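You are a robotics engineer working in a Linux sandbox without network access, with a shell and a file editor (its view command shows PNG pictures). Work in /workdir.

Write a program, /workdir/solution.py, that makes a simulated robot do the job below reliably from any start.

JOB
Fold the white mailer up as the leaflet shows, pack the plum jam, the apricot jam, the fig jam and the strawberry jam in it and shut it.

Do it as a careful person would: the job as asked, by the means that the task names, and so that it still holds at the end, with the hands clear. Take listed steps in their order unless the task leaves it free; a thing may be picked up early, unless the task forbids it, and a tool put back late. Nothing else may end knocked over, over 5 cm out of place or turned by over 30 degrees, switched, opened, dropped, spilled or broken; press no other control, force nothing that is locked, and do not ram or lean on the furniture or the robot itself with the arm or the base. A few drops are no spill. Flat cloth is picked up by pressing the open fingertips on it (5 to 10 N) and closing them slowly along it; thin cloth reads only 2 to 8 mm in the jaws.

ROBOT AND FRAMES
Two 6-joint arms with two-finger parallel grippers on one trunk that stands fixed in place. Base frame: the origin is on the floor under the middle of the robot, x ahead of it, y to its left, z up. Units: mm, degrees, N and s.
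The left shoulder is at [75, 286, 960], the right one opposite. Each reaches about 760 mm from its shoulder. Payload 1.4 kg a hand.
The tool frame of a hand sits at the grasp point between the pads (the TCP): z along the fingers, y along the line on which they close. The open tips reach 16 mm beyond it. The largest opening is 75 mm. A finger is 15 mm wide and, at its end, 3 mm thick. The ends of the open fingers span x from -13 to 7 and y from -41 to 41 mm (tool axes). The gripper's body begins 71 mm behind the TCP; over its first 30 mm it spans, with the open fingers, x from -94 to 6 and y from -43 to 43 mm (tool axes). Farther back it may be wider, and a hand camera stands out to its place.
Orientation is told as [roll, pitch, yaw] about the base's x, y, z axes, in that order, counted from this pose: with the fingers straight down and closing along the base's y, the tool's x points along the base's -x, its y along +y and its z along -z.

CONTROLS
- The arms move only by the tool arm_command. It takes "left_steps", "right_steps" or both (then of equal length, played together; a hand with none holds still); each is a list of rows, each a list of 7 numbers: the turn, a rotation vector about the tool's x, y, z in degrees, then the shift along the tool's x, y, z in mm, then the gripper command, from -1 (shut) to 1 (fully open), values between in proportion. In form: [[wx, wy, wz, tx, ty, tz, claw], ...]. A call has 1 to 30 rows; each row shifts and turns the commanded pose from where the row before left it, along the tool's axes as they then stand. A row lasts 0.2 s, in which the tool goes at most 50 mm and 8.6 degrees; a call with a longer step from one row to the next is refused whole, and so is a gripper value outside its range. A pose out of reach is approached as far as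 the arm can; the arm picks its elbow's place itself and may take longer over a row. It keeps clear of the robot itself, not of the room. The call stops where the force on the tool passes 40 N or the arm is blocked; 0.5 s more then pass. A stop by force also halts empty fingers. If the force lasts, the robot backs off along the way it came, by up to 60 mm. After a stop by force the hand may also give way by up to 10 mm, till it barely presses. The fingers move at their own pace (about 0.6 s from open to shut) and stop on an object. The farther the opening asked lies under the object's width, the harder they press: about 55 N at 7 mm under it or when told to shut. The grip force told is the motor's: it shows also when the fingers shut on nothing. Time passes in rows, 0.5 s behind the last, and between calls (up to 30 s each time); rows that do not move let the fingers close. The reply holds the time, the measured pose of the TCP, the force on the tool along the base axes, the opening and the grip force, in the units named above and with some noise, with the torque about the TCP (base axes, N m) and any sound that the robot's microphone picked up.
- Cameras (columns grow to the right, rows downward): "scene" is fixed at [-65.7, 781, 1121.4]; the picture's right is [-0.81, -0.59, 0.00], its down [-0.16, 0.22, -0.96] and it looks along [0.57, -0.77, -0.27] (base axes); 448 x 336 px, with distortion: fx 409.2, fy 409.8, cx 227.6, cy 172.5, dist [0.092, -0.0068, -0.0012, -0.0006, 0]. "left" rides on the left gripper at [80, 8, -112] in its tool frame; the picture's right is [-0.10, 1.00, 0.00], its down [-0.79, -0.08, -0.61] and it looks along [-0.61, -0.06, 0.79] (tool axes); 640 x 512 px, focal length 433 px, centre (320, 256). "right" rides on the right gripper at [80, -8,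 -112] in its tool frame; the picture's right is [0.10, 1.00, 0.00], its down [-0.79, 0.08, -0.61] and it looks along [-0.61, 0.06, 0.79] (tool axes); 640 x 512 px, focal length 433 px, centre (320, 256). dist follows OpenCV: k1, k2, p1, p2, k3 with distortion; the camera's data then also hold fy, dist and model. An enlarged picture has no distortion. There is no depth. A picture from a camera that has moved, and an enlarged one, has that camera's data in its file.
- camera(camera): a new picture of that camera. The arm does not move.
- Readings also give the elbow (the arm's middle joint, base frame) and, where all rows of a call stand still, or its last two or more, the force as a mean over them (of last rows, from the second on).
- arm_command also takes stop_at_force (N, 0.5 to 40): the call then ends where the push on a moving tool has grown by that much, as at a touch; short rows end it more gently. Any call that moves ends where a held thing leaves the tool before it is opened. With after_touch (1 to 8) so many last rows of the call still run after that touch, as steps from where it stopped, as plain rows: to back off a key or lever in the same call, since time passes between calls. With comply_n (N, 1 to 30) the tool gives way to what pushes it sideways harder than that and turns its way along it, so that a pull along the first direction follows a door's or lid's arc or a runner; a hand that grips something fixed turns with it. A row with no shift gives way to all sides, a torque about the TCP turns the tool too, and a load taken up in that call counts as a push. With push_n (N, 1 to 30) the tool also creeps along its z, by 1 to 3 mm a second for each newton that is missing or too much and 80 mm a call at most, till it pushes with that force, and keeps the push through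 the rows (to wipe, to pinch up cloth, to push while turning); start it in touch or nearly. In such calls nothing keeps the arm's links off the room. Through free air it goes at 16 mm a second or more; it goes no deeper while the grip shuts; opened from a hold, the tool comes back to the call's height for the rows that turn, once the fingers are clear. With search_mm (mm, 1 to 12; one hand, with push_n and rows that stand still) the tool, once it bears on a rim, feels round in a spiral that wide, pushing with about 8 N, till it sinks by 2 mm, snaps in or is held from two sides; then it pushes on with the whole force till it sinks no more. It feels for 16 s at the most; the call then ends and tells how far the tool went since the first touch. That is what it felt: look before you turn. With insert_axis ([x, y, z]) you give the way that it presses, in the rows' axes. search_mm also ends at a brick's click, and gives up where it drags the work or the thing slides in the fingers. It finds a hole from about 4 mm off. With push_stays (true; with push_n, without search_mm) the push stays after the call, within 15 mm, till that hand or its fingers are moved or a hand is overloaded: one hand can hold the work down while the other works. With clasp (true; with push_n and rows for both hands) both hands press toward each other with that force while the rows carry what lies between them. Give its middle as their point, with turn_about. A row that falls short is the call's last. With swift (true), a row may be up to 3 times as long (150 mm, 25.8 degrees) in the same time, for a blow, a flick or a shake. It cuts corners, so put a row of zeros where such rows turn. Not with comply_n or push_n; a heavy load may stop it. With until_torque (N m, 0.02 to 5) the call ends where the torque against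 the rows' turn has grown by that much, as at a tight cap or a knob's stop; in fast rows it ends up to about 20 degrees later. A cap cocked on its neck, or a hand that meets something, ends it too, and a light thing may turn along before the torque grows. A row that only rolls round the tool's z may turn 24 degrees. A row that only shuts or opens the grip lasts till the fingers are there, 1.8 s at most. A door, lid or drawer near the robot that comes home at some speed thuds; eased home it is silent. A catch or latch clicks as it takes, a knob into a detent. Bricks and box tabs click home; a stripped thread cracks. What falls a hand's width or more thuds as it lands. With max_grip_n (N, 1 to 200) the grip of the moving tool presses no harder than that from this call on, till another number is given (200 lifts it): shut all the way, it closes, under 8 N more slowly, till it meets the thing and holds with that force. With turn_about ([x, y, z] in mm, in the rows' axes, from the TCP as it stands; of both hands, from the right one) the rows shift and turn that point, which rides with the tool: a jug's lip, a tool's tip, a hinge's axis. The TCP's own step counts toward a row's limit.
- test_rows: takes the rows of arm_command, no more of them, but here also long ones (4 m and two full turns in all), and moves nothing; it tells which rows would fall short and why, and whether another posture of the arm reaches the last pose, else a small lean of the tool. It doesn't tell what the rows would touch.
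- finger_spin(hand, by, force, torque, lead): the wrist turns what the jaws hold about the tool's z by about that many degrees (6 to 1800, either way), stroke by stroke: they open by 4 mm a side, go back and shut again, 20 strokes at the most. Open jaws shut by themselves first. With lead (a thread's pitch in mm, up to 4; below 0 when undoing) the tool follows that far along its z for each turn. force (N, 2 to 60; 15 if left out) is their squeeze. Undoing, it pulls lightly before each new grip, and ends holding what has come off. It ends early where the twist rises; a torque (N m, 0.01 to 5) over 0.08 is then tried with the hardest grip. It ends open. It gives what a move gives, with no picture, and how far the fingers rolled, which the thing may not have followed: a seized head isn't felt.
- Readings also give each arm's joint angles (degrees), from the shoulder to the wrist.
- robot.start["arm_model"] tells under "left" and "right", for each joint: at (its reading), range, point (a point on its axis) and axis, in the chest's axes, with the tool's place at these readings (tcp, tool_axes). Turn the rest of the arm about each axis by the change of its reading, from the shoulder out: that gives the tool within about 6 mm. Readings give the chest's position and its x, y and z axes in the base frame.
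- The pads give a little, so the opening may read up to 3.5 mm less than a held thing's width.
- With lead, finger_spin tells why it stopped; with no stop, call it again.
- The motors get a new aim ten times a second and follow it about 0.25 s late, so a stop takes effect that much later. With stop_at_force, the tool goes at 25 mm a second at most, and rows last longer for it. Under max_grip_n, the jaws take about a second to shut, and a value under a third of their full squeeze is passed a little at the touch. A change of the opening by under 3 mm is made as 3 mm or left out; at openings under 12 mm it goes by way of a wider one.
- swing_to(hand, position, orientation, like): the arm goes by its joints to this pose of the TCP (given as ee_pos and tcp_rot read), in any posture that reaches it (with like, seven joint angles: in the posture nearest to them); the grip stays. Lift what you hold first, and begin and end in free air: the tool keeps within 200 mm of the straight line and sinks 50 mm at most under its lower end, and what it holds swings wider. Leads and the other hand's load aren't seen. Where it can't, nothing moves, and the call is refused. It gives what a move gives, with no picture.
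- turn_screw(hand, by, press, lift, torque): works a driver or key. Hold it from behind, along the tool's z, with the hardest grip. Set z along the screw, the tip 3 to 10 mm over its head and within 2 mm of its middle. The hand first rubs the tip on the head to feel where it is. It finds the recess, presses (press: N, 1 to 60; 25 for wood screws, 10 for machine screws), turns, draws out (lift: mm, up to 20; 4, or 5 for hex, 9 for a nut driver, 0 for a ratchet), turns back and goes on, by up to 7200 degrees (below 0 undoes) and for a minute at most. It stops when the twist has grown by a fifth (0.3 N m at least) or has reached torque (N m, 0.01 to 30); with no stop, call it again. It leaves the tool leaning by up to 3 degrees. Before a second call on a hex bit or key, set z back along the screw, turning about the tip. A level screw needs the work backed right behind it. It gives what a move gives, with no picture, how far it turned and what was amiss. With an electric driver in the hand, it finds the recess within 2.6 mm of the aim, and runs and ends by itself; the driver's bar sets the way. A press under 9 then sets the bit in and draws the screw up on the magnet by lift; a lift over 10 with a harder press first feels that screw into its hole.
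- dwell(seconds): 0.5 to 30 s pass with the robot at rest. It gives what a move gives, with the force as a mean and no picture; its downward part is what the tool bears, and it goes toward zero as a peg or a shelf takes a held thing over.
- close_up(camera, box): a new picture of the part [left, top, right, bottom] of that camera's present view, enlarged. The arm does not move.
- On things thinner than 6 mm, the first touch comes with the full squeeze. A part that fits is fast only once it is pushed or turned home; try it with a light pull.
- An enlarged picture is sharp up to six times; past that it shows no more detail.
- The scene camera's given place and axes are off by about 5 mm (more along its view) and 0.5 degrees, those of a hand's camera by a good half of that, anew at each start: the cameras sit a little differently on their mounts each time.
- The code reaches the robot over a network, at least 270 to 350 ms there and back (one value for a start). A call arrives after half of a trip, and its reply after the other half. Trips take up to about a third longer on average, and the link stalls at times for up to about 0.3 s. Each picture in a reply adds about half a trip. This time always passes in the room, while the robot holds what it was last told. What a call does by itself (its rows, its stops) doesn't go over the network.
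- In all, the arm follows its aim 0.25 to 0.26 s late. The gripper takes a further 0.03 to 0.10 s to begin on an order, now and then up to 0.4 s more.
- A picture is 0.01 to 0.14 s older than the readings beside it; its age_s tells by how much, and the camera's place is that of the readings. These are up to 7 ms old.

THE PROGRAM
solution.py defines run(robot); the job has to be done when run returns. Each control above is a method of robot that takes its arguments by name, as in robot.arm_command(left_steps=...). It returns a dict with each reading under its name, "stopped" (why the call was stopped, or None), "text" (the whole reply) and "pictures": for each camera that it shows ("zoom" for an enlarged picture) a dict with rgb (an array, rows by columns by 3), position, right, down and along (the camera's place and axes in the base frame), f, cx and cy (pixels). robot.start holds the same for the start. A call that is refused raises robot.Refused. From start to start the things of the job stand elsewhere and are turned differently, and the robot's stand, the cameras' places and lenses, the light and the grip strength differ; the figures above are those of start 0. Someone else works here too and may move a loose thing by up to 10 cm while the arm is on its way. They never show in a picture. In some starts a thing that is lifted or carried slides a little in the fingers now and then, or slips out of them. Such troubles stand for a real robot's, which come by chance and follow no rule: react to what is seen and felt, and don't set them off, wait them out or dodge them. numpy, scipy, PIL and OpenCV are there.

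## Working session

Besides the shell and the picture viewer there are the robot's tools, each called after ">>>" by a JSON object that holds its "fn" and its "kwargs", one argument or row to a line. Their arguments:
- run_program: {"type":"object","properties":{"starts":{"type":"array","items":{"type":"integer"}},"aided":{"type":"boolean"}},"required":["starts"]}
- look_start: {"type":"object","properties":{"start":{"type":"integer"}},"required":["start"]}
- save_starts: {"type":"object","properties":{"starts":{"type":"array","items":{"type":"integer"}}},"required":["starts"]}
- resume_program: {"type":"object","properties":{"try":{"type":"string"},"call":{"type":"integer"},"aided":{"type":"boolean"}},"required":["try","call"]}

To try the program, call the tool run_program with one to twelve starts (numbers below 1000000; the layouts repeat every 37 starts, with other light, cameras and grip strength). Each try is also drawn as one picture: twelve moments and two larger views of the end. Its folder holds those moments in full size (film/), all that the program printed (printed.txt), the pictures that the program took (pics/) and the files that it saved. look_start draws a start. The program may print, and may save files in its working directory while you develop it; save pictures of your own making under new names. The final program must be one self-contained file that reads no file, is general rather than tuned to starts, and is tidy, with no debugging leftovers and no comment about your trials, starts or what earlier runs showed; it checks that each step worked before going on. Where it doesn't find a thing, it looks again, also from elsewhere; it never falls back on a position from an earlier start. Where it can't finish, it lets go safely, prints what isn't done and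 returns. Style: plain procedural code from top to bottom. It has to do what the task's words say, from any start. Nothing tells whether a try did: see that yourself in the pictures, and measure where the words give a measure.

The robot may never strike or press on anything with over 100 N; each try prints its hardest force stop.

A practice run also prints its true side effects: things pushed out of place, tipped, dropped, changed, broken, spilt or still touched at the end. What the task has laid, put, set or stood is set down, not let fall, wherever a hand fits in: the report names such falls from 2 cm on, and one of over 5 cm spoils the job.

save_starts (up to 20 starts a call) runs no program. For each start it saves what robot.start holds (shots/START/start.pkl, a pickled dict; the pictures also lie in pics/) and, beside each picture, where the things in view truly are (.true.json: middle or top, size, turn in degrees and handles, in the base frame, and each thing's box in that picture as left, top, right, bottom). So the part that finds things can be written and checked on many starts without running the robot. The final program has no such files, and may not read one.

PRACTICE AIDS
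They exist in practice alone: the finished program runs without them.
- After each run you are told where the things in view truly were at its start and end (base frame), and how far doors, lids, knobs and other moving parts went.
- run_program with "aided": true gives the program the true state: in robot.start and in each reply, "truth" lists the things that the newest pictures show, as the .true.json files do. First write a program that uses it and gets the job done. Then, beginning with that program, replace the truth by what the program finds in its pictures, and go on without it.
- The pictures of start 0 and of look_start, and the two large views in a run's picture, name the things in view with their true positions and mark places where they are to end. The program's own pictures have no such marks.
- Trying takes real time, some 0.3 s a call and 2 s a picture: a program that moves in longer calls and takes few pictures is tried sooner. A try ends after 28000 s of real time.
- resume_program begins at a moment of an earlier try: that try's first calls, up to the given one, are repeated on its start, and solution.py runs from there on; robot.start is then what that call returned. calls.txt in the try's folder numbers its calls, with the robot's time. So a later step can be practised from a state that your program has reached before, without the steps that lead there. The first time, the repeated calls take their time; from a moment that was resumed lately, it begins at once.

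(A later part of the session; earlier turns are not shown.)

>>> {"fn": "run_program", "kwargs": {
  "starts": [302,303,304,305,306,307,308,309,310,311,312,313]
}}

```text
start 302: the program ran to its end; ended at 1393 s after 527 calls; force stops 0; side effects: none; picture: runs/135_start302/film.png
truly, at the start (base frame, mm): white mailer middle [449.0, 162.0, 771.0], turned -67.0 degrees; plum jam middle [523.0, -223.0, 799.0], turned 152.0 degrees; white mailer inside top [452.0, 163.0, 773.0], turned -67.0 degrees; apricot jam middle [462.0, -172.0, 799.0], turned 128.0 degrees; fig jam middle [410.0, -233.0, 799.0], turned 152.0 degrees; strawberry jam middle [471.0, -284.0, 799.0], turned 128.0 degrees; jam tray middle [467.0, -228.0, 776.0], turned 140.0 degrees; white mailer front wall middle [367.0, 127.0, 771.0], turned to 0.0 degrees (shut 90.0, open 0.0); white mailer left front ear middle [325.0, 229.0, 771.0], turned to -0.0 degrees (shut 90.0, open 0.0); white mailer right front ear middle [411.0, 26.0, 771.0], turned to -0.0 degrees (shut 90.0, open 0.0); white mailer left outer wall middle [402.0, 272.0, 771.0], turned to -0.0 degrees (shut 90.0, open 0.0); white mailer right outer wall middle [496.0, 51.0, 771.0], turned to -0.0 degrees (shut 90.0, open 0.0); white mailer left wall top middle [388.0, 304.0, 771.0], turned to 0.0 degrees (shut 90.0, open 0.0); white mailer right wall top middle [509.0, 19.0, 771.0], turned to -0.0 degrees (shut 90.0, open 0.0); white mailer left inner wall middle [375.0, 336.0, 771.0], turned to 0.0 degrees (shut 90.0, open 0.0); white mailer right inner wall middle [523.0, -13.0, 771.0], turned to -0.0 degrees (shut 90.0, open 0.0)
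truly, at the end (base frame, mm): white mailer left wall top middle [340.0, 170.0, 835.0], turned to 89.1 degrees (shut 90.0, open 0.0); white mailer left lid wing middle [347.0, 166.0, 809.0], turned to 89.1 degrees (shut 90.0, open 0.0); white mailer lid middle [407.0, 118.0, 832.0], turned to 91.5 degrees (shut 90.0, open 0.0); white mailer left outer wall middle [337.0, 172.0, 803.0], turned to 89.6 degrees (shut 90.0, open 0.0); white mailer back wall middle [442.0, 162.0, 803.0], turned to 90.9 degrees (shut 90.0, open 0.0); white mailer tuck flap middle [373.0, 74.0, 802.0], turned to 88.1 degrees (shut 90.0, open 0.0); white mailer front wall middle [371.0, 72.0, 803.0], turned to 89.4 degrees (shut 90.0, open 0.0); white mailer right wall top middle [474.0, 64.0, 835.0], turned to 89.5 degrees (shut 90.0, open 0.0); white mailer right inner wall middle [471.0, 67.0, 804.0], turned to 89.8 degrees (shut 90.0, open 0.0); white mailer right outer wall middle [476.0, 62.0, 803.0], turned to 89.6 degrees (shut 90.0, open 0.0); jam tray middle [467.0, -228.0, 776.0], turned 140.0 degrees
truly, parts that move: white mailer front wall turns from 90 (shut) to 0 (open) degrees: 0 at the start, 0 to 158.7 on the way, 89.4 at the end; white mailer left front ear turns from 90 (shut) to 0 (open) degrees: -0 at the start, -62.4 to 165.9 on the way, 89.5 at the end; white mailer right front ear turns from 90 (shut) to 0 (open) degrees: -0 at the start, -62.4 to 166.8 on the way, 89.5 at the end; white mailer left outer wall turns from 90 (shut) to 0 (open) degrees: -0 at the start, -1.2 to 90.4 on the way, 89.6 at the end; white mailer right outer wall turns from 90 (shut) to 0 (open) degrees: -0 at the start, -0.1 to 90.5 on the way, 89.6 at the end; white mailer left wall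 top turns from 90 (shut) to 0 (open) degrees: 0 at the start, -0.5 to 98.2 on the way, 89.1 at the end; white mailer right wall top turns from 90 (shut) to 0 (open) degrees: -0 at the start, -0.2 to 91 on the way, 89.5 at the end; white mailer left inner wall turns from 90 (shut) to 0 (open) degrees: 0 at the start, 0 to 110.4 on the way, 90.2 at the end

start 303: the program ran to its end; ended at 1315 s after 477 calls; force stops 0; side effects: none; picture: runs/135_start303/film.png
truly, at the start (base frame, mm): white mailer middle [376.0, 319.0, 771.0], turned -111.0 degrees; plum jam middle [455.0, -19.0, 799.0], turned -107.0 degrees; white mailer inside top [380.0, 317.0, 773.0], turned -111.0 degrees; apricot jam middle [416.0, -89.0, 799.0], turned -131.0 degrees; fig jam middle [486.0, -128.0, 799.0], turned -107.0 degrees; strawberry jam middle [525.0, -58.0, 799.0], turned -131.0 degrees; white mailer right outer wall middle [333.0, 207.0, 771.0], turned to -0.0 degrees (shut 90.0, open 0.0); white mailer right wall top middle [320.0, 174.0, 771.0], turned to 0.0 degrees (shut 90.0, open 0.0); white mailer right inner wall middle [308.0, 142.0, 771.0], turned to 0.0 degrees (shut 90.0, open 0.0); white mailer right back ear middle [418.0, 184.0, 771.0], turned to 0.0 degrees (shut 90.0, open 0.0); white mailer right front ear middle [254.0, 247.0, 771.0], turned to -0.0 degrees (shut 90.0, open 0.0); white mailer back wall middle [459.0, 286.0, 771.0], turned to -0.0 degrees (shut 90.0, open 0.0); white mailer front wall middle [293.0, 350.0, 771.0], turned to 0.0 degrees (shut 90.0, open 0.0); white mailer right lid wing middle [505.0, 161.0, 771.0], turned to 0.0 degrees (shut 90.0, open 0.0); white mailer lid middle [541.0, 255.0, 771.0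], turned to 0.0 degrees (shut 90.0, open 0.0); white mailer left outer wall middle [419.0, 430.0, 771.0], turned to -0.0 degrees (shut 90.0, open 0.0)
truly, at the end (base frame, mm): white mailer left wall top middle [309.0, 189.0, 835.0], turned to 89.2 degrees (shut 90.0, open 0.0); white mailer left lid wing middle [316.0, 184.0, 809.0], turned to 89.4 degrees (shut 90.0, open 0.0); white mailer lid middle [375.0, 134.0, 832.0], turned to 91.5 degrees (shut 90.0, open 0.0); white mailer left outer wall middle [307.0, 191.0, 803.0], turned to 89.6 degrees (shut 90.0, open 0.0); white mailer back wall middle [411.0, 177.0, 803.0], turned to 90.9 degrees (shut 90.0, open 0.0); white mailer tuck flap middle [339.0, 92.0, 802.0], turned to 88.1 degrees (shut 90.0, open 0.0); white mailer front wall middle [337.0, 89.0, 803.0], turned to 89.4 degrees (shut 90.0, open 0.0); white mailer right wall top middle [439.0, 78.0, 834.0], turned to 91.2 degrees (shut 90.0, open 0.0); white mailer right inner wall middle [436.0, 81.0, 803.0], turned to 88.2 degrees (shut 90.0, open 0.0); white mailer right outer wall middle [442.0, 76.0, 803.0], turned to 89.6 degrees (shut 90.0, open 0.0); jam tray middle [470.0, -74.0, 776.0], turned -119.0 degrees
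truly, parts that move: white mailer right outer wall turns from 90 (shut) to 0 (open) degrees: -0 at the start, -0.1 to 90.4 on the way, 89.6 at the end; white mailer right wall top turns from 90 (shut) to 0 (open) degrees: 0 at the start, -0.2 to 92.4 on the way, 91.2 at the end; white mailer right inner wall turns from 90 (shut) to 0 (open) degrees: 0 at the start, 0 to 133.1 on the way, 88.2 at the end; white mailer right back ear turns from 90 (shut) to 0 (open) degrees: 0 at the start, -77.2 to 172 on the way, 89.5 at the end; white mailer right front ear turns from 90 (shut) to 0 (open) degrees: -0 at the start, -56.9 to 172 on the way, 89.5 at the end; white mailer back wall turns from 90 (shut) to 0 (open) degrees: -0 at the start, -0.1 to 161 on the way, 90.9 at the end; white mailer front wall turns from 90 (shut) to 0 (open) degrees: 0 at the start, 0 to 157 on the way, 89.4 at the end; white mailer right lid wing turns from 90 (shut) to 0 (open) degrees: 0 at the start, 0 to 166.4 on the way, 91.6 at the end

start 304: the program ran to its end; ended at 1389 s after 497 calls; force stops 1, the hardest at 40 N; side effects: none; picture: runs/135_start304/film.png
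truly, at the start (base frame, mm): white mailer middle [478.0, 158.0, 771.0], turned -91.0 degrees; plum jam middle [534.0, -306.0, 799.0], turned 113.0 degrees; white mailer inside top [482.0, 158.0, 773.0], turned -91.0 degrees; apricot jam middle [518.0, -227.0, 799.0], turned 89.0 degrees; fig jam middle [440.0, -243.0, 799.0], turned 113.0 degrees; strawberry jam middle [455.0, -321.0, 799.0], turned 89.0 degrees; white mailer right front ear middle [388.0, 49.0, 771.0], turned to -0.0 degrees (shut 90.0, open 0.0); white mailer front wall middle [389.0, 160.0, 771.0], turned to 0.0 degrees (shut 90.0, open 0.0); white mailer right outer wall middle [475.0, 38.0, 771.0], turned to -0.0 degrees (shut 90.0, open 0.0); white mailer right wall top middle [474.0, 3.0, 771.0], turned to 0.0 degrees (shut 90.0, open 0.0); white mailer right inner wall middle [473.0, -31.0, 771.0], turned to 0.0 degrees (shut 90.0, open 0.0); white mailer left front ear middle [392.0, 270.0, 771.0], turned to -0.0 degrees (shut 90.0, open 0.0); white mailer left outer wall middle [480.0, 278.0, 771.0], turned to -0.0 degrees (shut 90.0, open 0.0); white mailer right back ear middle [563.0, 45.0, 771.0], turned to -0.0 degrees (shut 90.0, open 0.0); white mailer back wall middle [567.0, 156.0, 771.0], turned to -0.0 degrees (shut 90.0, open 0.0); jam tray middle [487.0, -274.0, 776.0], turned 101.0 degrees
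truly, at the end (base frame, mm): white mailer left wall top middle [382.0, 153.0, 835.0], turned to 87.5 degrees (shut 90.0, open 0.0); white mailer left lid wing middle [389.0, 149.0, 809.0], turned to 89.1 degrees (shut 90.0, open 0.0); white mailer lid middle [452.0, 104.0, 832.0], turned to 91.5 degrees (shut 90.0, open 0.0); white mailer left inner wall middle [385.0, 151.0, 804.0], turned to 91.9 degrees (shut 90.0, open 0.0); white mailer left outer wall middle [379.0, 155.0, 803.0], turned to 89.6 degrees (shut 90.0, open 0.0); white mailer back wall middle [484.0, 150.0, 803.0], turned to 90.9 degrees (shut 90.0, open 0.0); white mailer tuck flap middle [420.0, 59.0, 802.0], turned to 88.1 degrees (shut 90.0, open 0.0); white mailer front wall middle [418.0, 56.0, 803.0], turned to 89.3 degrees (shut 90.0, open 0.0); white mailer right wall top middle [521.0, 55.0, 835.0], turned to 90.1 degrees (shut 90.0, open 0.0); white mailer right inner wall middle [518.0, 57.0, 804.0], turned to 89.3 degrees (shut 90.0, open 0.0); white mailer right outer wall middle [524.0, 53.0, 803.0], turned to 89.6 degrees (shut 90.0, open 0.0); jam tray middle [487.0, -274.0, 776.0], turned 101.0 degrees
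truly, parts that move: white mailer right front ear turns from 90 (shut) to 0 (open) degrees: -0 at the start, -48.7 to 165.5 on the way, 89.5 at the end; white mailer front wall turns from 90 (shut) to 0 (open) degrees: 0 at the start, 0 to 154.7 on the way, 89.3 at the end; white mailer right outer wall turns from 90 (shut) to 0 (open) degrees: -0 at the start, -0.1 to 90.4 on the way, 89.6 at the end; white mailer right wall top turns from 90 (shut) to 0 (open) degrees: 0 at the start, -0.2 to 91.7 on the way, 90.1 at the end; white mailer right inner wall turns from 90 (shut) to 0 (open) degrees: 0 at the start, 0 to 132.9 on the way, 89.3 at the end; white mailer left front ear turns from 90 (shut) to 0 (open) degrees: -0 at the start, -48.7 to 168.2 on the way, 89.5 at the end; white mailer left outer wall turns from 90 (shut) to 0 (open) degrees: -0 at the start, -0.6 to 90.4 on the way, 89.6 at the end; white mailer right back ear turns from 90 (shut) to 0 (open) degrees: -0 at the start, -40.2 to 172 on the way, 89.5 at the end

start 305: the program ran to its end; ended at 1336 s after 495 calls; force stops 0; side effects: none; picture: runs/135_start305/film.png
truly, at the start (base frame, mm): white mailer middle [473.0, 316.0, 771.0], turned -74.0 degrees; plum jam middle [544.0, -131.0, 799.0], turned 47.0 degrees; white mailer inside top [477.0, 317.0, 773.0], turned -74.0 degrees; apricot jam middle [609.0, -86.0, 799.0], turned 23.0 degrees; fig jam middle [564.0, -20.0, 799.0], turned 47.0 degrees; strawberry jam middle [498.0, -66.0, 799.0], turned 23.0 degrees; white mailer front wall middle [388.0, 291.0, 771.0], turned to 0.0 degrees (shut 90.0, open 0.0); white mailer right front ear middle [420.0, 185.0, 771.0], turned to -0.0 degrees (shut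 90.0, open 0.0); white mailer left front ear middle [358.0, 397.0, 771.0], turned to -0.0 degrees (shut 90.0, open 0.0); white mailer right outer wall middle [507.0, 201.0, 771.0], turned to -0.0 degrees (shut 90.0, open 0.0); white mailer right wall top middle [517.0, 167.0, 771.0], turned to -0.0 degrees (shut 90.0, open 0.0); white mailer left outer wall middle [440.0, 431.0, 771.0], turned to -0.0 degrees (shut 90.0, open 0.0); white mailer right inner wall middle [527.0, 134.0, 771.0], turned to 0.0 degrees (shut 90.0, open 0.0); white mailer left wall top middle [430.0, 464.0, 771.0], turned to -0.0 degrees (shut 90.0, open 0.0); white mailer back wall middle [559.0, 341.0, 771.0], turned to -0.0 degrees (shut 90.0, open 0.0); white mailer right back ear middle [589.0, 234.0, 771.0], turned to -0.0 degrees (shut 90.0, open 0.0)
truly, at the end (base frame, mm): white mailer left wall top middle [358.0, 158.0, 835.0], turned to 89.0 degrees (shut 90.0, open 0.0); white mailer left lid wing middle [365.0, 153.0, 809.0], turned to 89.1 degrees (shut 90.0, open 0.0); white mailer lid middle [425.0, 105.0, 832.0], turned to 91.5 degrees (shut 90.0, open 0.0); white mailer left outer wall middle [355.0, 160.0, 803.0], turned to 89.6 degrees (shut 90.0, open 0.0); white mailer back wall middle [460.0, 148.0, 803.0], turned to 90.9 degrees (shut 90.0, open 0.0); white mailer tuck flap middle [390.0, 61.0, 802.0], turned to 88.1 degrees (shut 90.0, open 0.0); white mailer front wall middle [388.0, 59.0, 803.0], turned to 89.4 degrees (shut 90.0, open 0.0); white mailer right wall top middle [491.0, 51.0, 835.0], turned to 90.1 degrees (shut 90.0, open 0.0); white mailer right inner wall middle [488.0, 53.0, 804.0], turned to 89.2 degrees (shut 90.0, open 0.0); white mailer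 right outer wall middle [493.0, 49.0, 803.0], turned to 89.6 degrees (shut 90.0, open 0.0); jam tray middle [554.0, -76.0, 776.0], turned 35.0 degrees
truly, parts that move: white mailer front wall turns from 90 (shut) to 0 (open) degrees: 0 at the start, 0 to 156.2 on the way, 89.4 at the end; white mailer right front ear turns from 90 (shut) to 0 (open) degrees: -0 at the start, -54.1 to 166.9 on the way, 89.5 at the end; white mailer left front ear turns from 90 (shut) to 0 (open) degrees: -0 at the start, -54.1 to 165.6 on the way, 89.5 at the end; white mailer right outer wall turns from 90 (shut) to 0 (open) degrees: -0 at the start, -0.1 to 90.4 on the way, 89.6 at the end; white mailer right wall top turns from 90 (shut) to 0 (open) degrees: -0 at the start, -0.3 to 91.7 on the way, 90.1 at the end; white mailer left outer wall turns from 90 (shut) to 0 (open) degrees: -0 at the start, -0.1 to 90.5 on the way, 89.6 at the end; white mailer right inner wall turns from 90 (shut) to 0 (open) degrees: 0 at the start, 0 to 132.4 on the way, 89.2 at the end; white mailer left wall top turns from 90 (shut) to 0 (open) degrees: -0 at the start, -1.6 to 90.6 on the way, 89 at the end

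start 306: the program ran to its end; ended at 1274 s after 471 calls; force stops 0; side effects: none; picture: runs/135_start306/film.png
truly, at the start (base frame, mm): white mailer middle [404.0, 279.0, 771.0], turned -82.0 degrees; plum jam middle [421.0, -201.0, 799.0], turned -4.0 degrees; white mailer inside top [408.0, 280.0, 773.0], turned -82.0 degrees; apricot jam middle [498.0, -223.0, 799.0], turned -28.0 degrees; fig jam middle [520.0, -146.0, 799.0], turned -4.0 degrees; strawberry jam middle [444.0, -124.0, 799.0], turned -28.0 degrees; white mailer right front ear middle [333.0, 157.0, 771.0], turned to -0.0 degrees (shut 90.0, open 0.0); white mailer right wall top middle [426.0, 126.0, 771.0], turned to 0.0 degrees (shut 90.0, open 0.0); white mailer right outer wall middle [421.0, 161.0, 771.0], turned to -0.0 degrees (shut 90.0, open 0.0); white mailer right inner wall middle [431.0, 92.0, 771.0], turned to 0.0 degrees (shut 90.0, open 0.0); white mailer front wall middle [316.0, 267.0, 771.0], turned to 0.0 degrees (shut 90.0, open 0.0); white mailer right back ear middle [506.0, 183.0, 771.0], turned to -0.0 degrees (shut 90.0, open 0.0); white mailer back wall middle [492.0, 292.0, 771.0], turned to -0.0 degrees (shut 90.0, open 0.0); white mailer left front ear middle [301.0, 376.0, 771.0], turned to -0.0 degrees (shut 90.0, open 0.0); white mailer left outer wall middle [386.0, 398.0, 771.0], turned to -0.0 degrees (shut 90.0, open 0.0); white mailer right lid wing middle [593.0, 206.0, 771.0], turned to 0.0 degrees (shut 90.0, open 0.0)
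truly, at the end (base frame, mm): white mailer left wall top middle [340.0, 164.0, 835.0], turned to 89.4 degrees (shut 90.0, open 0.0); white mailer left lid wing middle [346.0, 160.0, 809.0], turned to 89.1 degrees (shut 90.0, open 0.0); white mailer lid middle [406.0, 111.0, 832.0], turned to 91.5 degrees (shut 90.0, open 0.0); white mailer left outer wall middle [337.0, 166.0, 803.0], turned to 89.6 degrees (shut 90.0, open 0.0); white mailer back wall middle [442.0, 154.0, 803.0], turned to 90.9 degrees (shut 90.0, open 0.0); white mailer tuck flap middle [371.0, 68.0, 802.0], turned to 88.1 degrees (shut 90.0, open 0.0); white mailer front wall middle [369.0, 65.0, 803.0], turned to 89.3 degrees (shut 90.0, open 0.0); white mailer right wall top middle [472.0, 56.0, 835.0], turned to 90.0 degrees (shut 90.0, open 0.0); white mailer right lid wing middle [466.0, 62.0, 809.0], turned to 90.3 degrees (shut 90.0, open 0.0); white mailer right inner wall middle [469.0, 59.0, 804.0], turned to 89.3 degrees (shut 90.0, open 0.0); white mailer right outer wall middle [474.0, 54.0, 803.0], turned to 89.6 degrees (shut 90.0, open 0.0); jam tray middle [471.0, -173.0, 776.0], turned -16.0 degrees
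truly, parts that move: white mailer right front ear turns from 90 (shut) to 0 (open) degrees: -0 at the start, -58.9 to 168.8 on the way, 89.5 at the end; white mailer right wall top turns from 90 (shut) to 0 (open) degrees: 0 at the start, -0.2 to 91.7 on the way, 90 at the end; white mailer right outer wall turns from 90 (shut) to 0 (open) degrees: -0 at the start, -0.1 to 90.5 on the way, 89.6 at the end; white mailer right inner wall turns from 90 (shut) to 0 (open) degrees: 0 at the start, 0 to 133.7 on the way, 89.3 at the end; white mailer front wall turns from 90 (shut) to 0 (open) degrees: 0 at the start, 0 to 157.6 on the way, 89.3 at the end; white mailer right back ear turns from 90 (shut) to 0 (open) degrees: -0 at the start, -77.6 to 172 on the way, 89.5 at the end; white mailer back wall turns from 90 (shut) to 0 (open) degrees: -0 at the start, -0.1 to 161.1 on the way, 90.9 at the end; white mailer left front ear turns from 90 (shut) to 0 (open) degrees: -0 at the start, -58.9 to 166.5 on the way, 89.5 at the end

start 307: the program ran to its end; ended at 1007 s after 295 calls; force stops 0; side effects: jam box flap is still touched; jam box right dust is still touched; picture: runs/135_start307/film.png
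truly, at the start (base frame, mm): white mailer middle [433.0, 265.0, 771.0], turned -68.0 degrees; plum jam middle [564.0, -121.0, 799.0], turned 106.0 degrees; white mailer inside top [437.0, 266.0, 773.0], turned -68.0 degrees; apricot jam middle [559.0, -42.0, 799.0], turned 82.0 degrees; fig jam middle [479.0, -47.0, 799.0], turned 106.0 degrees; strawberry jam middle [484.0, -127.0, 799.0], turned 82.0 degrees; white mailer front wall middle [351.0, 232.0, 771.0], turned to 0.0 degrees (shut 90.0, open 0.0); white mailer right front ear middle [393.0, 130.0, 771.0], turned to -0.0 degrees (shut 90.0, open 0.0); white mailer left front ear middle [311.0, 335.0, 771.0], turned to -0.0 degrees (shut 90.0, open 0.0); white mailer right outer wall middle [478.0, 153.0, 771.0], turned to -0.0 degrees (shut 90.0, open 0.0); white mailer right wall top middle [490.0, 121.0, 771.0], turned to -0.0 degrees (shut 90.0, open 0.0); white mailer left outer wall middle [389.0, 376.0, 771.0], turned to -0.0 degrees (shut 90.0, open 0.0); white mailer right inner wall middle [503.0, 89.0, 771.0], turned to 0.0 degrees (shut 90.0, open 0.0); white mailer left wall top middle [377.0, 409.0, 771.0], turned to 0.0 degrees (shut 90.0, open 0.0); white mailer back wall middle [516.0, 298.0, 771.0], turned to -0.0 degrees (shut 90.0, open 0.0); white mailer right back ear middle [556.0, 194.0, 771.0], turned to -0.0 degrees (shut 90.0, open 0.0)
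truly, at the end (base frame, mm): plum jam middle [564.0, -122.0, 799.0], turned 106.0 degrees; apricot jam middle [559.0, -42.0, 799.0], turned 82.0 degrees; fig jam middle [479.0, -47.0, 799.0], turned 106.0 degrees; strawberry jam middle [484.0, -127.0, 799.0], turned 82.0 degrees; jam tray middle [521.0, -85.0, 776.0], turned 94.0 degrees
truly, parts that move: white mailer front wall turns from 90 (shut) to 0 (open) degrees: 0 at the start, 0 to 157.6 on the way, 88.8 at the end; white mailer right front ear turns from 90 (shut) to 0 (open) degrees: -0 at the start, -58.9 to 0.8 on the way, -34.4 at the end; white mailer left front ear turns from 90 (shut) to 0 (open) degrees: -0 at the start, -58.9 to 0.1 on the way, -34.5 at the end; white mailer right outer wall turns from 90 (shut) to 0 (open) degrees: -0 at the start, -0.1 to 2.4 on the way, 0.4 at the end; white mailer right wall top turns from 90 (shut) to 0 (open) degrees: -0 at the start, -0.8 to -0 on the way, -0.6 at the end; white mailer left outer wall turns from 90 (shut) to 0 (open) degrees: -0 at the start, -1 to 0.1 on the way, -0.9 at the end; white mailer right inner wall turns from 90 (shut) to 0 (open) degrees: 0 at the start, 0 to 48.1 on the way, 16.9 at the end; white mailer left wall top turns from 90 (shut) to 0 (open) degrees: 0 at the start, -0.7 to 0.8 on the way, -0.6 at the end
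Stopped because the mailer was not found. Not done: folding the mailer up, packing the jars, shutting the lid.

start 308: the program ran to its end; ended at 1257 s after 469 calls; force stops 0; side effects: none; picture: runs/135_start308/film.png
truly, at the start (base frame, mm): white mailer middle [330.0, 122.0, 771.0], turned -102.0 degrees; plum jam middle [461.0, -255.0, 799.0], turned -137.0 degrees; white mailer inside top [334.0, 121.0, 773.0], turned -102.0 degrees; apricot jam middle [392.0, -297.0, 799.0], turned -161.0 degrees; fig jam middle [434.0, -365.0, 799.0], turned -137.0 degrees; strawberry jam middle [502.0, -324.0, 799.0], turned -161.0 degrees; white mailer right outer wall middle [304.0, 5.0, 771.0], turned to -0.0 degrees (shut 90.0, open 0.0); white mailer right wall top middle [297.0, -29.0, 771.0], turned to 0.0 degrees (shut 90.0, open 0.0); white mailer right front ear middle [221.0, 33.0, 771.0], turned to -0.0 degrees (shut 90.0, open 0.0); white mailer right inner wall middle [290.0, -63.0, 771.0], turned to 0.0 degrees (shut 90.0, open 0.0); white mailer right back ear middle [392.0, -5.0, 771.0], turned to 0.0 degrees (shut 90.0, open 0.0); white mailer front wall middle [244.0, 141.0, 771.0], turned to 0.0 degrees (shut 90.0, open 0.0); white mailer back wall middle [417.0, 103.0, 771.0], turned to -0.0 degrees (shut 90.0, open 0.0); white mailer right lid wing middle [482.0, -14.0, 771.0], turned to 0.0 degrees (shut 90.0, open 0.0); jam tray middle [447.0, -310.0, 776.0], turned -149.0 degrees; white mailer lid middle [503.0, 84.0, 771.0], turned to 0.0 degrees (shut 90.0, open 0.0)
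truly, at the end (base frame, mm): white mailer middle [395.0, 101.0, 771.0], turned -39.0 degrees; white mailer left wall top middle [329.0, 155.0, 835.0], turned to 88.9 degrees (shut 90.0, open 0.0); white mailer left lid wing middle [335.0, 151.0, 809.0], turned to 89.1 degrees (shut 90.0, open 0.0); white mailer lid middle [395.0, 102.0, 832.0], turned to 91.5 degrees (shut 90.0, open 0.0); white mailer left outer wall middle [326.0, 157.0, 803.0], turned to 89.6 degrees (shut 90.0, open 0.0); white mailer back wall middle [431.0, 146.0, 803.0], turned to 90.9 degrees (shut 90.0, open 0.0); white mailer tuck flap middle [361.0, 59.0, 802.0], turned to 88.1 degrees (shut 90.0, open 0.0); white mailer front wall middle [359.0, 56.0, 803.0], turned to 89.3 degrees (shut 90.0, open 0.0); white mailer right wall top middle [461.0, 48.0, 834.0], turned to 91.4 degrees (shut 90.0, open 0.0); white mailer right inner wall middle [458.0, 50.0, 803.0], turned to 87.9 degrees (shut 90.0, open 0.0); white mailer right outer wall middle [464.0, 46.0, 803.0], turned to 89.6 degrees (shut 90.0, open 0.0); jam tray middle [447.0, -310.0, 776.0], turned -149.0 degrees; mailer leaflet middle [747.0, 8.0, 903.0], turned -107.0 degrees
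truly, parts that move: white mailer right outer wall turns from 90 (shut) to 0 (open) degrees: -0 at the start, -0.1 to 90.5 on the way, 89.6 at the end; white mailer right wall top turns from 90 (shut) to 0 (open) degrees: 0 at the start, -0.1 to 93 on the way, 91.4 at the end; white mailer right front ear turns from 90 (shut) to 0 (open) degrees: -0 at the start, -50 to 167 on the way, 89.5 at the end; white mailer right inner wall turns from 90 (shut) to 0 (open) degrees: 0 at the start, 0 to 123.4 on the way, 87.9 at the end; white mailer right back ear turns from 90 (shut) to 0 (open) degrees: 0 at the start, -40.1 to 170.5 on the way, 89.5 at the end; white mailer front wall turns from 90 (shut) to 0 (open) degrees: 0 at the start, 0 to 154.9 on the way, 89.3 at the end; white mailer back wall turns from 90 (shut) to 0 (open) degrees: -0 at the start, -0.1 to 160.7 on the way, 90.9 at the end; white mailer right lid wing turns from 90 (shut) to 0 (open) degrees: 0 at the start, 0 to 165.3 on the way, 91.5 at the end

start 309: the program ran to its end; ended at 1234 s after 463 calls; force stops 0; side effects: none; picture: runs/135_start309/film.png
truly, at the start (base frame, mm): white mailer middle [476.0, 174.0, 771.0], turned -118.0 degrees; plum jam middle [539.0, -139.0, 799.0], turned -120.0 degrees; white mailer inside top [480.0, 173.0, 773.0], turned -118.0 degrees; apricot jam middle [486.0, -198.0, 799.0], turned -144.0 degrees; fig jam middle [545.0, -252.0, 799.0], turned -120.0 degrees; strawberry jam middle [599.0, -193.0, 799.0], turned -144.0 degrees; white mailer right front ear middle [347.0, 118.0, 771.0], turned to -0.0 degrees (shut 90.0, open 0.0); white mailer right outer wall middle [419.0, 69.0, 771.0], turned to -0.0 degrees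 (shut 90.0, open 0.0); white mailer right wall top middle [403.0, 38.0, 771.0], turned to 0.0 degrees (shut 90.0, open 0.0); white mailer right inner wall middle [387.0, 8.0, 771.0], turned to 0.0 degrees (shut 90.0, open 0.0); white mailer front wall middle [398.0, 216.0, 771.0], turned to 0.0 degrees (shut 90.0, open 0.0); white mailer right back ear middle [501.0, 36.0, 771.0], turned to 0.0 degrees (shut 90.0, open 0.0); white mailer back wall middle [555.0, 132.0, 771.0], turned to -0.0 degrees (shut 90.0, open 0.0); white mailer left front ear middle [451.0, 313.0, 771.0], turned to -0.0 degrees (shut 90.0, open 0.0); white mailer left outer wall middle [533.0, 280.0, 771.0], turned to -0.0 degrees (shut 90.0, open 0.0); white mailer right lid wing middle [585.0, 3.0, 771.0], turned to 0.0 degrees (shut 90.0, open 0.0)
truly, at the end (base frame, mm): white mailer left wall top middle [373.0, 132.0, 835.0], turned to 88.7 degrees (shut 90.0, open 0.0); white mailer left lid wing middle [379.0, 128.0, 809.0], turned to 89.1 degrees (shut 90.0, open 0.0); white mailer lid middle [439.0, 79.0, 832.0], turned to 91.5 degrees (shut 90.0, open 0.0); white mailer left outer wall middle [370.0, 134.0, 803.0], turned to 89.6 degrees (shut 90.0, open 0.0); white mailer back wall middle [475.0, 123.0, 803.0], turned to 90.9 degrees (shut 90.0, open 0.0); white mailer tuck flap middle [405.0, 36.0, 802.0], turned to 88.1 degrees (shut 90.0, open 0.0); white mailer front wall middle [403.0, 34.0, 803.0], turned to 89.3 degrees (shut 90.0, open 0.0); white mailer right wall top middle [505.0, 25.0, 835.0], turned to 89.8 degrees (shut 90.0, open 0.0); white mailer right inner wall middle [502.0, 28.0, 804.0], turned to 89.6 degrees (shut 90.0, open 0.0); white mailer right outer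 wall middle [508.0, 23.0, 803.0], turned to 89.6 degrees (shut 90.0, open 0.0); jam tray middle [542.0, -196.0, 776.0], turned -132.0 degrees
truly, parts that move: white mailer right front ear turns from 90 (shut) to 0 (open) degrees: -0 at the start, -64.6 to 167.1 on the way, 89.5 at the end; white mailer right outer wall turns from 90 (shut) to 0 (open) degrees: -0 at the start, -0.1 to 90.4 on the way, 89.6 at the end; white mailer right wall top turns from 90 (shut) to 0 (open) degrees: 0 at the start, -0.1 to 91.3 on the way, 89.8 at the end; white mailer right inner wall turns from 90 (shut) to 0 (open) degrees: 0 at the start, 0 to 129.9 on the way, 89.6 at the end; white mailer front wall turns from 90 (shut) to 0 (open) degrees: 0 at the start, 0 to 159.3 on the way, 89.3 at the end; white mailer right back ear turns from 90 (shut) to 0 (open) degrees: 0 at the start, -40.5 to 172 on the way, 89.5 at the end; white mailer back wall turns from 90 (shut) to 0 (open) degrees: -0 at the start, -0.1 to 161 on the way, 90.9 at the end; white mailer left front ear turns from 90 (shut) to 0 (open) degrees: -0 at the start, -64.6 to 165.9 on the way, 89.5 at the end

start 310: the program ran to its end; ended at 1254 s after 470 calls; force stops 0; side effects: none; picture: runs/135_start310/film.png
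truly, at the start (base frame, mm): white mailer middle [347.0, 128.0, 771.0], turned -115.0 degrees; plum jam middle [478.0, -237.0, 799.0], turned -161.0 degrees; white mailer inside top [351.0, 127.0, 773.0], turned -115.0 degrees; apricot jam middle [399.0, -246.0, 799.0], turned 175.0 degrees; fig jam middle [408.0, -326.0, 799.0], turned -161.0 degrees; strawberry jam middle [487.0, -317.0, 799.0], turned 175.0 degrees; jam tray middle [443.0, -281.0, 776.0], turned -173.0 degrees; white mailer right outer wall middle [297.0, 19.0, 771.0], turned to -0.0 degrees (shut 90.0, open 0.0); white mailer right front ear middle [221.0, 64.0, 771.0], turned to -0.0 degrees (shut 90.0, open 0.0); white mailer right wall top middle [282.0, -12.0, 771.0], turned to 0.0 degrees (shut 90.0, open 0.0); white mailer right inner wall middle [268.0, -44.0, 771.0], turned to 0.0 degrees (shut 90.0, open 0.0); white mailer front wall middle [266.0, 165.0, 771.0], turned to 0.0 degrees (shut 90.0, open 0.0); white mailer right back ear middle [381.0, -9.0, 771.0], turned to 0.0 degrees (shut 90.0, open 0.0); white mailer back wall middle [428.0, 91.0, 771.0], turned to -0.0 degrees (shut 90.0, open 0.0); white mailer right lid wing middle [466.0, -36.0, 771.0], turned to 0.0 degrees (shut 90.0, open 0.0); white mailer left front ear middle [313.0, 265.0, 771.0], turned to -0.0 degrees (shut 90.0, open 0.0)
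truly, at the end (base frame, mm): white mailer left wall top middle [337.0, 159.0, 835.0], turned to 89.1 degrees (shut 90.0, open 0.0); white mailer left lid wing middle [344.0, 155.0, 809.0], turned to 89.1 degrees (shut 90.0, open 0.0); white mailer lid middle [404.0, 106.0, 832.0], turned to 91.5 degrees (shut 90.0, open 0.0); white mailer left outer wall middle [334.0, 161.0, 803.0], turned to 89.6 degrees (shut 90.0, open 0.0); white mailer back wall middle [439.0, 150.0, 803.0], turned to 90.9 degrees (shut 90.0, open 0.0); white mailer tuck flap middle [369.0, 63.0, 802.0], turned to 88.1 degrees (shut 90.0, open 0.0); white mailer front wall middle [367.0, 60.0, 803.0], turned to 89.3 degrees (shut 90.0, open 0.0); white mailer right wall top middle [469.0, 52.0, 834.0], turned to 90.7 degrees (shut 90.0, open 0.0); white mailer right inner wall middle [466.0, 54.0, 803.0], turned to 88.6 degrees (shut 90.0, open 0.0); white mailer right outer wall middle [472.0, 50.0, 803.0], turned to 89.6 degrees (shut 90.0, open 0.0); jam tray middle [443.0, -281.0, 776.0], turned -173.0 degrees; mailer leaflet middle [758.0, 126.0, 903.0], turned -76.0 degrees
truly, parts that move: white mailer right outer wall turns from 90 (shut) to 0 (open) degrees: -0 at the start, -0.1 to 90.4 on the way, 89.6 at the end; white mailer right front ear turns from 90 (shut) to 0 (open) degrees: -0 at the start, -52 to 166.3 on the way, 89.5 at the end; white mailer right wall top turns from 90 (shut) to 0 (open) degrees: 0 at the start, -0.2 to 92 on the way, 90.7 at the end; white mailer right inner wall turns from 90 (shut) to 0 (open) degrees: 0 at the start, 0 to 131.5 on the way, 88.6 at the end; white mailer front wall turns from 90 (shut) to 0 (open) degrees: 0 at the start, 0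 to 155.6 on the way, 89.3 at the end; white mailer right back ear turns from 90 (shut) to 0 (open) degrees: 0 at the start, -40.4 to 172 on the way, 89.5 at the end; white mailer back wall turns from 90 (shut) to 0 (open) degrees: -0 at the start, -0.1 to 160.9 on the way, 90.9 at the end; white mailer right lid wing turns from 90 (shut) to 0 (open) degrees: 0 at the start, 0 to 166.6 on the way, 91.5 at the end

start 311: the program ran to its end; ended at 1866 s after 724 calls; force stops 5, the hardest at 44 N; side effects: none; picture: runs/135_start311/film.png
truly, at the start (base frame, mm): white mailer middle [438.0, 281.0, 771.0], turned -87.0 degrees; plum jam middle [379.0, -209.0, 799.0], turned -25.0 degrees; white mailer inside top [442.0, 281.0, 773.0], turned -87.0 degrees; apricot jam middle [444.0, -256.0, 799.0], turned -49.0 degrees; fig jam middle [491.0, -192.0, 799.0], turned -25.0 degrees; strawberry jam middle [427.0, -144.0, 799.0], turned -49.0 degrees; white mailer right front ear middle [357.0, 166.0, 771.0], turned to -0.0 degrees (shut 90.0, open 0.0); white mailer front wall middle [349.0, 276.0, 771.0], turned to 0.0 degrees (shut 90.0, open 0.0); white mailer right outer wall middle [445.0, 161.0, 771.0], turned to -0.0 degrees (shut 90.0, open 0.0); white mailer right wall top middle [447.0, 127.0, 771.0], turned to 0.0 degrees (shut 90.0, open 0.0); white mailer right inner wall middle [449.0, 92.0, 771.0], turned to 0.0 degrees (shut 90.0, open 0.0); white mailer right back ear middle [532.0, 176.0, 771.0], turned to -0.0 degrees (shut 90.0, open 0.0); white mailer left front ear middle [343.0, 386.0, 771.0], turned to -0.0 degrees (shut 90.0, open 0.0); white mailer back wall middle [527.0, 287.0, 771.0], turned to -0.0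 degrees (shut 90.0, open 0.0); white mailer left outer wall middle [430.0, 401.0, 771.0], turned to -0.0 degrees (shut 90.0, open 0.0); jam tray middle [435.0, -200.0, 776.0], turned -37.0 degrees
truly, at the end (base frame, mm): white mailer middle [415.0, 188.0, 771.0], turned -89.0 degrees; white mailer inside top [419.0, 188.0, 773.0], turned -89.0 degrees; fig jam middle [491.0, -192.0, 799.0], turned -25.0 degrees; white mailer right wall top middle [417.0, 103.0, 835.0], turned to 89.8 degrees (shut 90.0, open 0.0); white mailer right outer wall middle [417.0, 100.0, 803.0], turned to 89.6 degrees (shut 90.0, open 0.0); white mailer right inner wall middle [417.0, 107.0, 804.0], turned to 89.6 degrees (shut 90.0, open 0.0); white mailer front wall middle [358.0, 187.0, 803.0], turned to 89.9 degrees (shut 90.0, open 0.0); white mailer right lid wing middle [523.0, 114.0, 872.0], turned to 91.3 degrees (shut 90.0, open 0.0); white mailer back wall middle [473.0, 189.0, 803.0], turned to 89.8 degrees (shut 90.0, open 0.0); white mailer lid middle [527.0, 190.0, 850.0], turned to -74.2 degrees (shut 90.0, open 0.0); white mailer left wall top middle [414.0, 273.0, 835.0], turned to 89.5 degrees (shut 90.0, open 0.0); white mailer left inner wall middle [414.0, 270.0, 804.0], turned to 89.8 degrees (shut 90.0, open 0.0); white mailer left outer wall middle [414.0, 277.0, 803.0], turned to 89.6 degrees (shut 90.0, open 0.0); white mailer tuck flap middle [584.0, 191.0, 892.0], turned to 66.9 degrees (shut 90.0, open 0.0); white mailer left lid wing middle [520.0, 275.0, 871.0], turned to 69.6 degrees (shut 90.0, open 0.0); jam tray middle [435.0, -200.0, 776.0], turned -37.0 degrees
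truly, parts that move: white mailer right front ear turns from 90 (shut) to 0 (open) degrees: -0 at the start, -66.2 to 165.8 on the way, 89.5 at the end; white mailer front wall turns from 90 (shut) to 0 (open) degrees: 0 at the start, 0 to 159.7 on the way, 89.9 at the end; white mailer right outer wall turns from 90 (shut) to 0 (open) degrees: -0 at the start, -0.1 to 90.5 on the way, 89.6 at the end; white mailer right wall top turns from 90 (shut) to 0 (open) degrees: 0 at the start, -0.2 to 90.7 on the way, 89.8 at the end; white mailer right inner wall turns from 90 (shut) to 0 (open) degrees: 0 at the start, 0 to 130.8 on the way, 89.6 at the end; white mailer right back ear turns from 90 (shut) to 0 (open) degrees: -0 at the start, -39.8 to 170.9 on the way, 89.5 at the end; white mailer left front ear turns from 90 (shut) to 0 (open) degrees: -0 at the start, -66.2 to 165.2 on the way, 89.5 at the end; white mailer back wall turns from 90 (shut) to 0 (open) degrees: -0 at the start, -0.1 to 160.5 on the way, 89.8 at the end
Stopped because the left side wall is not locked. Not done: folding the mailer up, packing the jars, shutting the lid.

start 312: the program ran to its end; ended at 1283 s after 475 calls; force stops 0; side effects: none; picture: runs/135_start312/film.png
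truly, at the start (base frame, mm): white mailer middle [446.0, 113.0, 771.0], turned -78.0 degrees; plum jam middle [574.0, -175.0, 799.0], turned -173.0 degrees; white mailer inside top [450.0, 114.0, 773.0], turned -78.0 degrees; apricot jam middle [494.0, -168.0, 799.0], turned 163.0 degrees; fig jam middle [488.0, -248.0, 799.0], turned -173.0 degrees; strawberry jam middle [568.0, -254.0, 799.0], turned 163.0 degrees; white mailer front wall middle [359.0, 95.0, 771.0], turned to 0.0 degrees (shut 90.0, open 0.0); white mailer right front ear middle [382.0, -13.0, 771.0], turned to -0.0 degrees (shut 90.0, open 0.0); white mailer left front ear middle [338.0, 203.0, 771.0], turned to -0.0 degrees (shut 90.0, open 0.0); jam tray middle [531.0, -211.0, 776.0], turned 175.0 degrees; white mailer right inner wall middle [484.0, -72.0, 771.0], turned to 0.0 degrees (shut 90.0, open 0.0); white mailer right outer wall middle [470.0, -5.0, 771.0], turned to -0.0 degrees (shut 90.0, open 0.0); white mailer right wall top middle [477.0, -39.0, 771.0], turned to 0.0 degrees (shut 90.0, open 0.0); white mailer left outer wall middle [421.0, 230.0, 771.0], turned to -0.0 degrees (shut 90.0, open 0.0); white mailer left wall top middle [414.0, 265.0, 771.0], turned to 0.0 degrees (shut 90.0, open 0.0); white mailer left inner wall middle [407.0, 298.0, 771.0], turned to 0.0 degrees (shut 90.0, open 0.0)
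truly, at the end (base frame, mm): white mailer left wall top middle [379.0, 129.0, 834.0], turned to 90.5 degrees (shut 90.0, open 0.0); white mailer left lid wing middle [386.0, 124.0, 809.0], turned to 89.1 degrees (shut 90.0, open 0.0); white mailer lid middle [446.0, 76.0, 832.0], turned to 91.5 degrees (shut 90.0, open 0.0); white mailer left outer wall middle [376.0, 131.0, 803.0], turned to 89.6 degrees (shut 90.0, open 0.0); white mailer back wall middle [481.0, 120.0, 803.0], turned to 90.9 degrees (shut 90.0, open 0.0); white mailer tuck flap middle [411.0, 32.0, 802.0], turned to 88.1 degrees (shut 90.0, open 0.0); white mailer front wall middle [409.0, 30.0, 803.0], turned to 89.4 degrees (shut 90.0, open 0.0); white mailer right wall top middle [512.0, 22.0, 835.0], turned to 90.1 degrees (shut 90.0, open 0.0); white mailer right inner wall middle [509.0, 24.0, 804.0], turned to 89.3 degrees (shut 90.0, open 0.0); white mailer right outer wall middle [514.0, 20.0, 803.0], turned to 89.6 degrees (shut 90.0, open 0.0); jam tray middle [531.0, -211.0, 776.0], turned 175.0 degrees
truly, parts that move: white mailer front wall turns from 90 (shut) to 0 (open) degrees: 0 at the start, 0 to 155.9 on the way, 89.4 at the end; white mailer right front ear turns from 90 (shut) to 0 (open) degrees: -0 at the start, -52.8 to 166.7 on the way, 89.5 at the end; white mailer left front ear turns from 90 (shut) to 0 (open) degrees: -0 at the start, -52.8 to 167.3 on the way, 89.5 at the end; white mailer right inner wall turns from 90 (shut) to 0 (open) degrees: 0 at the start, 0 to 121.6 on the way, 89.3 at the end; white mailer right outer wall turns from 90 (shut) to 0 (open) degrees: -0 at the start, -0.1 to 90.5 on the way, 89.6 at the end; white mailer right wall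 top turns from 90 (shut) to 0 (open) degrees: 0 at the start, -0.3 to 91.6 on the way, 90.1 at the end; white mailer left outer wall turns from 90 (shut) to 0 (open) degrees: -0 at the start, -0.3 to 90.4 on the way, 89.6 at the end; white mailer left wall top turns from 90 (shut) to 0 (open) degrees: 0 at the start, -1.2 to 95.2 on the way, 90.5 at the end

start 313: the program ran to its end; ended at 1302 s after 491 calls; force stops 0; side effects: none; picture: runs/135_start313/film.png
truly, at the start (base frame, mm): white mailer middle [425.0, 202.0, 771.0], turned -82.0 degrees; plum jam middle [466.0, -99.0, 799.0], turned -120.0 degrees; white mailer inside top [429.0, 203.0, 773.0], turned -82.0 degrees; apricot jam middle [413.0, -159.0, 799.0], turned -144.0 degrees; fig jam middle [472.0, -212.0, 799.0], turned -120.0 degrees; strawberry jam middle [526.0, -152.0, 799.0], turned -144.0 degrees; white mailer right front ear middle [354.0, 81.0, 771.0], turned to -0.0 degrees (shut 90.0, open 0.0); white mailer front wall middle [338.0, 190.0, 771.0], turned to -0.0 degrees (shut 90.0, open 0.0); white mailer right outer wall middle [442.0, 83.0, 771.0], turned to -0.0 degrees (shut 90.0, open 0.0); white mailer right wall top middle [447.0, 49.0, 771.0], turned to 0.0 degrees (shut 90.0, open 0.0); white mailer right inner wall middle [451.0, 15.0, 771.0], turned to 0.0 degrees (shut 90.0, open 0.0); white mailer left front ear middle [323.0, 300.0, 771.0], turned to -0.0 degrees (shut 90.0, open 0.0); white mailer right back ear middle [527.0, 105.0, 771.0], turned to 0.0 degrees (shut 90.0, open 0.0); white mailer back wall middle [514.0, 215.0, 771.0], turned to -0.0 degrees (shut 90.0, open 0.0); white mailer left outer wall middle [409.0,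 321.0, 771.0], turned to -0.0 degrees (shut 90.0, open 0.0); white mailer left wall top middle [404.0, 356.0, 771.0], turned to 0.0 degrees (shut 90.0, open 0.0)
truly, at the end (base frame, mm): white mailer left wall top middle [393.0, 141.0, 835.0], turned to 86.8 degrees (shut 90.0, open 0.0); white mailer left lid wing middle [400.0, 137.0, 809.0], turned to 89.1 degrees (shut 90.0, open 0.0); white mailer lid middle [461.0, 90.0, 832.0], turned to 91.5 degrees (shut 90.0, open 0.0); white mailer left inner wall middle [396.0, 139.0, 804.0], turned to 92.5 degrees (shut 90.0, open 0.0); white mailer left outer wall middle [391.0, 143.0, 803.0], turned to 89.6 degrees (shut 90.0, open 0.0); white mailer back wall middle [495.0, 134.0, 803.0], turned to 90.9 degrees (shut 90.0, open 0.0); white mailer tuck flap middle [427.0, 46.0, 802.0], turned to 88.1 degrees (shut 90.0, open 0.0); white mailer front wall middle [425.0, 43.0, 803.0], turned to 89.4 degrees (shut 90.0, open 0.0); white mailer right wall top middle [528.0, 37.0, 835.0], turned to 88.2 degrees (shut 90.0, open 0.0); white mailer right lid wing middle [522.0, 43.0, 809.0], turned to 89.9 degrees (shut 90.0, open 0.0); white mailer right inner wall middle [525.0, 40.0, 804.0], turned to 91.1 degrees (shut 90.0, open 0.0); white mailer right outer wall middle [531.0, 35.0, 803.0], turned to 89.6 degrees (shut 90.0, open 0.0); jam tray middle [469.0, -156.0, 776.0], turned -132.0 degrees
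truly, parts that move: white mailer right front ear turns from 90 (shut) to 0 (open) degrees: -0 at the start, -53.7 to 166.8 on the way, 89.5 at the end; white mailer front wall turns from 90 (shut) to 0 (open) degrees: -0 at the start, -0 to 156.3 on the way, 89.4 at the end; white mailer right outer wall turns from 90 (shut) to 0 (open) degrees: -0 at the start, -0.1 to 90.4 on the way, 89.6 at the end; white mailer right wall top turns from 90 (shut) to 0 (open) degrees: 0 at the start, -0.2 to 90.5 on the way, 88.2 at the end; white mailer right inner wall turns from 90 (shut) to 0 (open) degrees: 0 at the start, 0 to 134.5 on the way, 91.1 at the end; white mailer left front ear turns from 90 (shut) to 0 (open) degrees: -0 at the start, -53.7 to 161.6 on the way, 89.5 at the end; white mailer right back ear turns from 90 (shut) to 0 (open) degrees: 0 at the start, -40.2 to 172 on the way, 89.5 at the end; white mailer back wall turns from 90 (shut) to 0 (open) degrees: -0 at the start, -0.2 to 160.7 on the way, 90.9 at the end
```

```bash
cd /workdir; cat dev/replay.py; (timeout 550 python3 dev/replay.py 135_start307 > /tmp/r307.txt 2>&1; tail -3 /tmp/r307.txt; rm -rf /tmp/rp307; cp -r /tmp/replay /tmp/rp307)
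```

```text
"""replay.py run_dir : runs the program (with harness) on the recorded hand pictures; the arm goes where it is told"""
import sys,os,glob,json,pickle,numpy as np
from PIL import Image
from scipy.spatial.transform import Rotation as Ro
RUN=os.path.abspath(sys.argv[1]); SRC=sys.argv[2] if len(sys.argv)>2 else RUN+'/solution.py'
src=open(SRC).read()+open('/workdir/dev/h.py').read(); os.makedirs('/tmp/replay',exist_ok=True); os.chdir('/tmp/replay'); exec(src)
JS=[j for j in sorted(glob.glob(RUN+'/pics/*.json')) if not j.endswith('scene.json') and '/000_' not in j]
def cam(j):
    d=json.load(open(j)); A=np.column_stack([d['right'],d['down'],d['along']]); u,_,vt=np.linalg.svd(A); return d,np.array(d['position']),u@vt
class Done(BaseException): pass
class Fake:
    Refused=KeyError
    def __init__(s):
        s.start=dict(text='',stopped=None,pictures=dict(scene={})); s.t=0
        S.x=np.zeros(90); s.mount={h:camera_mount(S.x,h) for h in SIDE}
        if os.environ.get('MOUNT'):
            for h in os.environ.get('HANDS','left right').split():
                v=next(v for v in (pickle.load(open(f,'rb'))[0] for f in sorted(glob.glob(os.environ['MOUNT']+'/v*.pkl'))) if v['hand']==h)
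                _,c,A=cam([j for j in sorted(glob.glob(os.environ['MOUNT']+f'/pics/*_{h}.json')) if '/000_' not in j][int(os.environ.get('SKIP',0))]); p,R=chain(h,v['q'])[:2]; s.mount[h]=(R.T@(c-p),R.T@A)
        for h in SIDE:
            s.start.update({h+'_finger_gap':75,h+'_contact_force':[0,0,0],h+'_ft_torque':[0,0,0],h+'_finger_force':8}); s.put(s.start,h,RUN+f'/pics/000_{h}.json')
        s.last=s.start
    def put(s,r,h,j):
        d,c,A=cam(j); R=A@s.mount[h][1].T; r[h+'_ee_pos']=c-R@s.mount[h][0]; r[h+'_tcp_rot']=roll_pitch_yaw(R); return d
    def arm_command(s,**k):
        r=dict(s.last,text='click')
        for h in SIDE:
            if h+'_steps' in k:
                p,R=S.command[h]; r[h+'_ee_pos']=p; r[h+'_tcp_rot']=roll_pitch_yaw(R); r[h+'_finger_gap']=S.aim[h].grip
                if S.aim[h].p[2]>TABLE+60 and JS and JS[0].endswith(h+'.json'):
                    t=dict(r); s.put(t,h,JS[0])
                    if np.linalg.norm(t[h+'_ee_pos']-p)<45: r=t
        s.last=r; return r
    def swing_to(s,**k): return s.last
    def camera(s,camera):
        if not JS: raise Done
        j=JS.pop(0); r=dict(s.last); d=s.put(r,camera,j); off=np.linalg.norm(r[camera+'_ee_pos']-S.command[camera][0])
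        S.reading=r; say('  pic',os.path.basename(j),'off plan',round(off),'dz %.1f'%(true_pose(camera)[0]-S.aim[camera].p)[2],'dxy',(true_pose(camera)[0]-S.aim[camera].p)[:2].round(),'' if j.endswith(camera+'.json') else 'OTHER HAND')
        s.last=r; return dict(r,pictures={camera:dict(d,rgb=np.array(Image.open(j[:-4]+'png').convert('RGB')))})
_look=look
def look(hand):
    r=S.robot.camera(camera=hand); S.reading=r; v=make_view(hand,r['pictures'][hand]); _looked(v,hand); return v
try: run(Fake())
except Done: pass
    src=open(SRC).read()+open('/workdir/dev/h.py').read(); os.makedirs('/tmp/replay',exist_ok=True); os.chdir('/tmp/replay'); exec(src)
        ~~~~^^^^^
FileNotFoundError: [Errno 2] No such file or directory: '/workdir/135_start307/solution.py'
```

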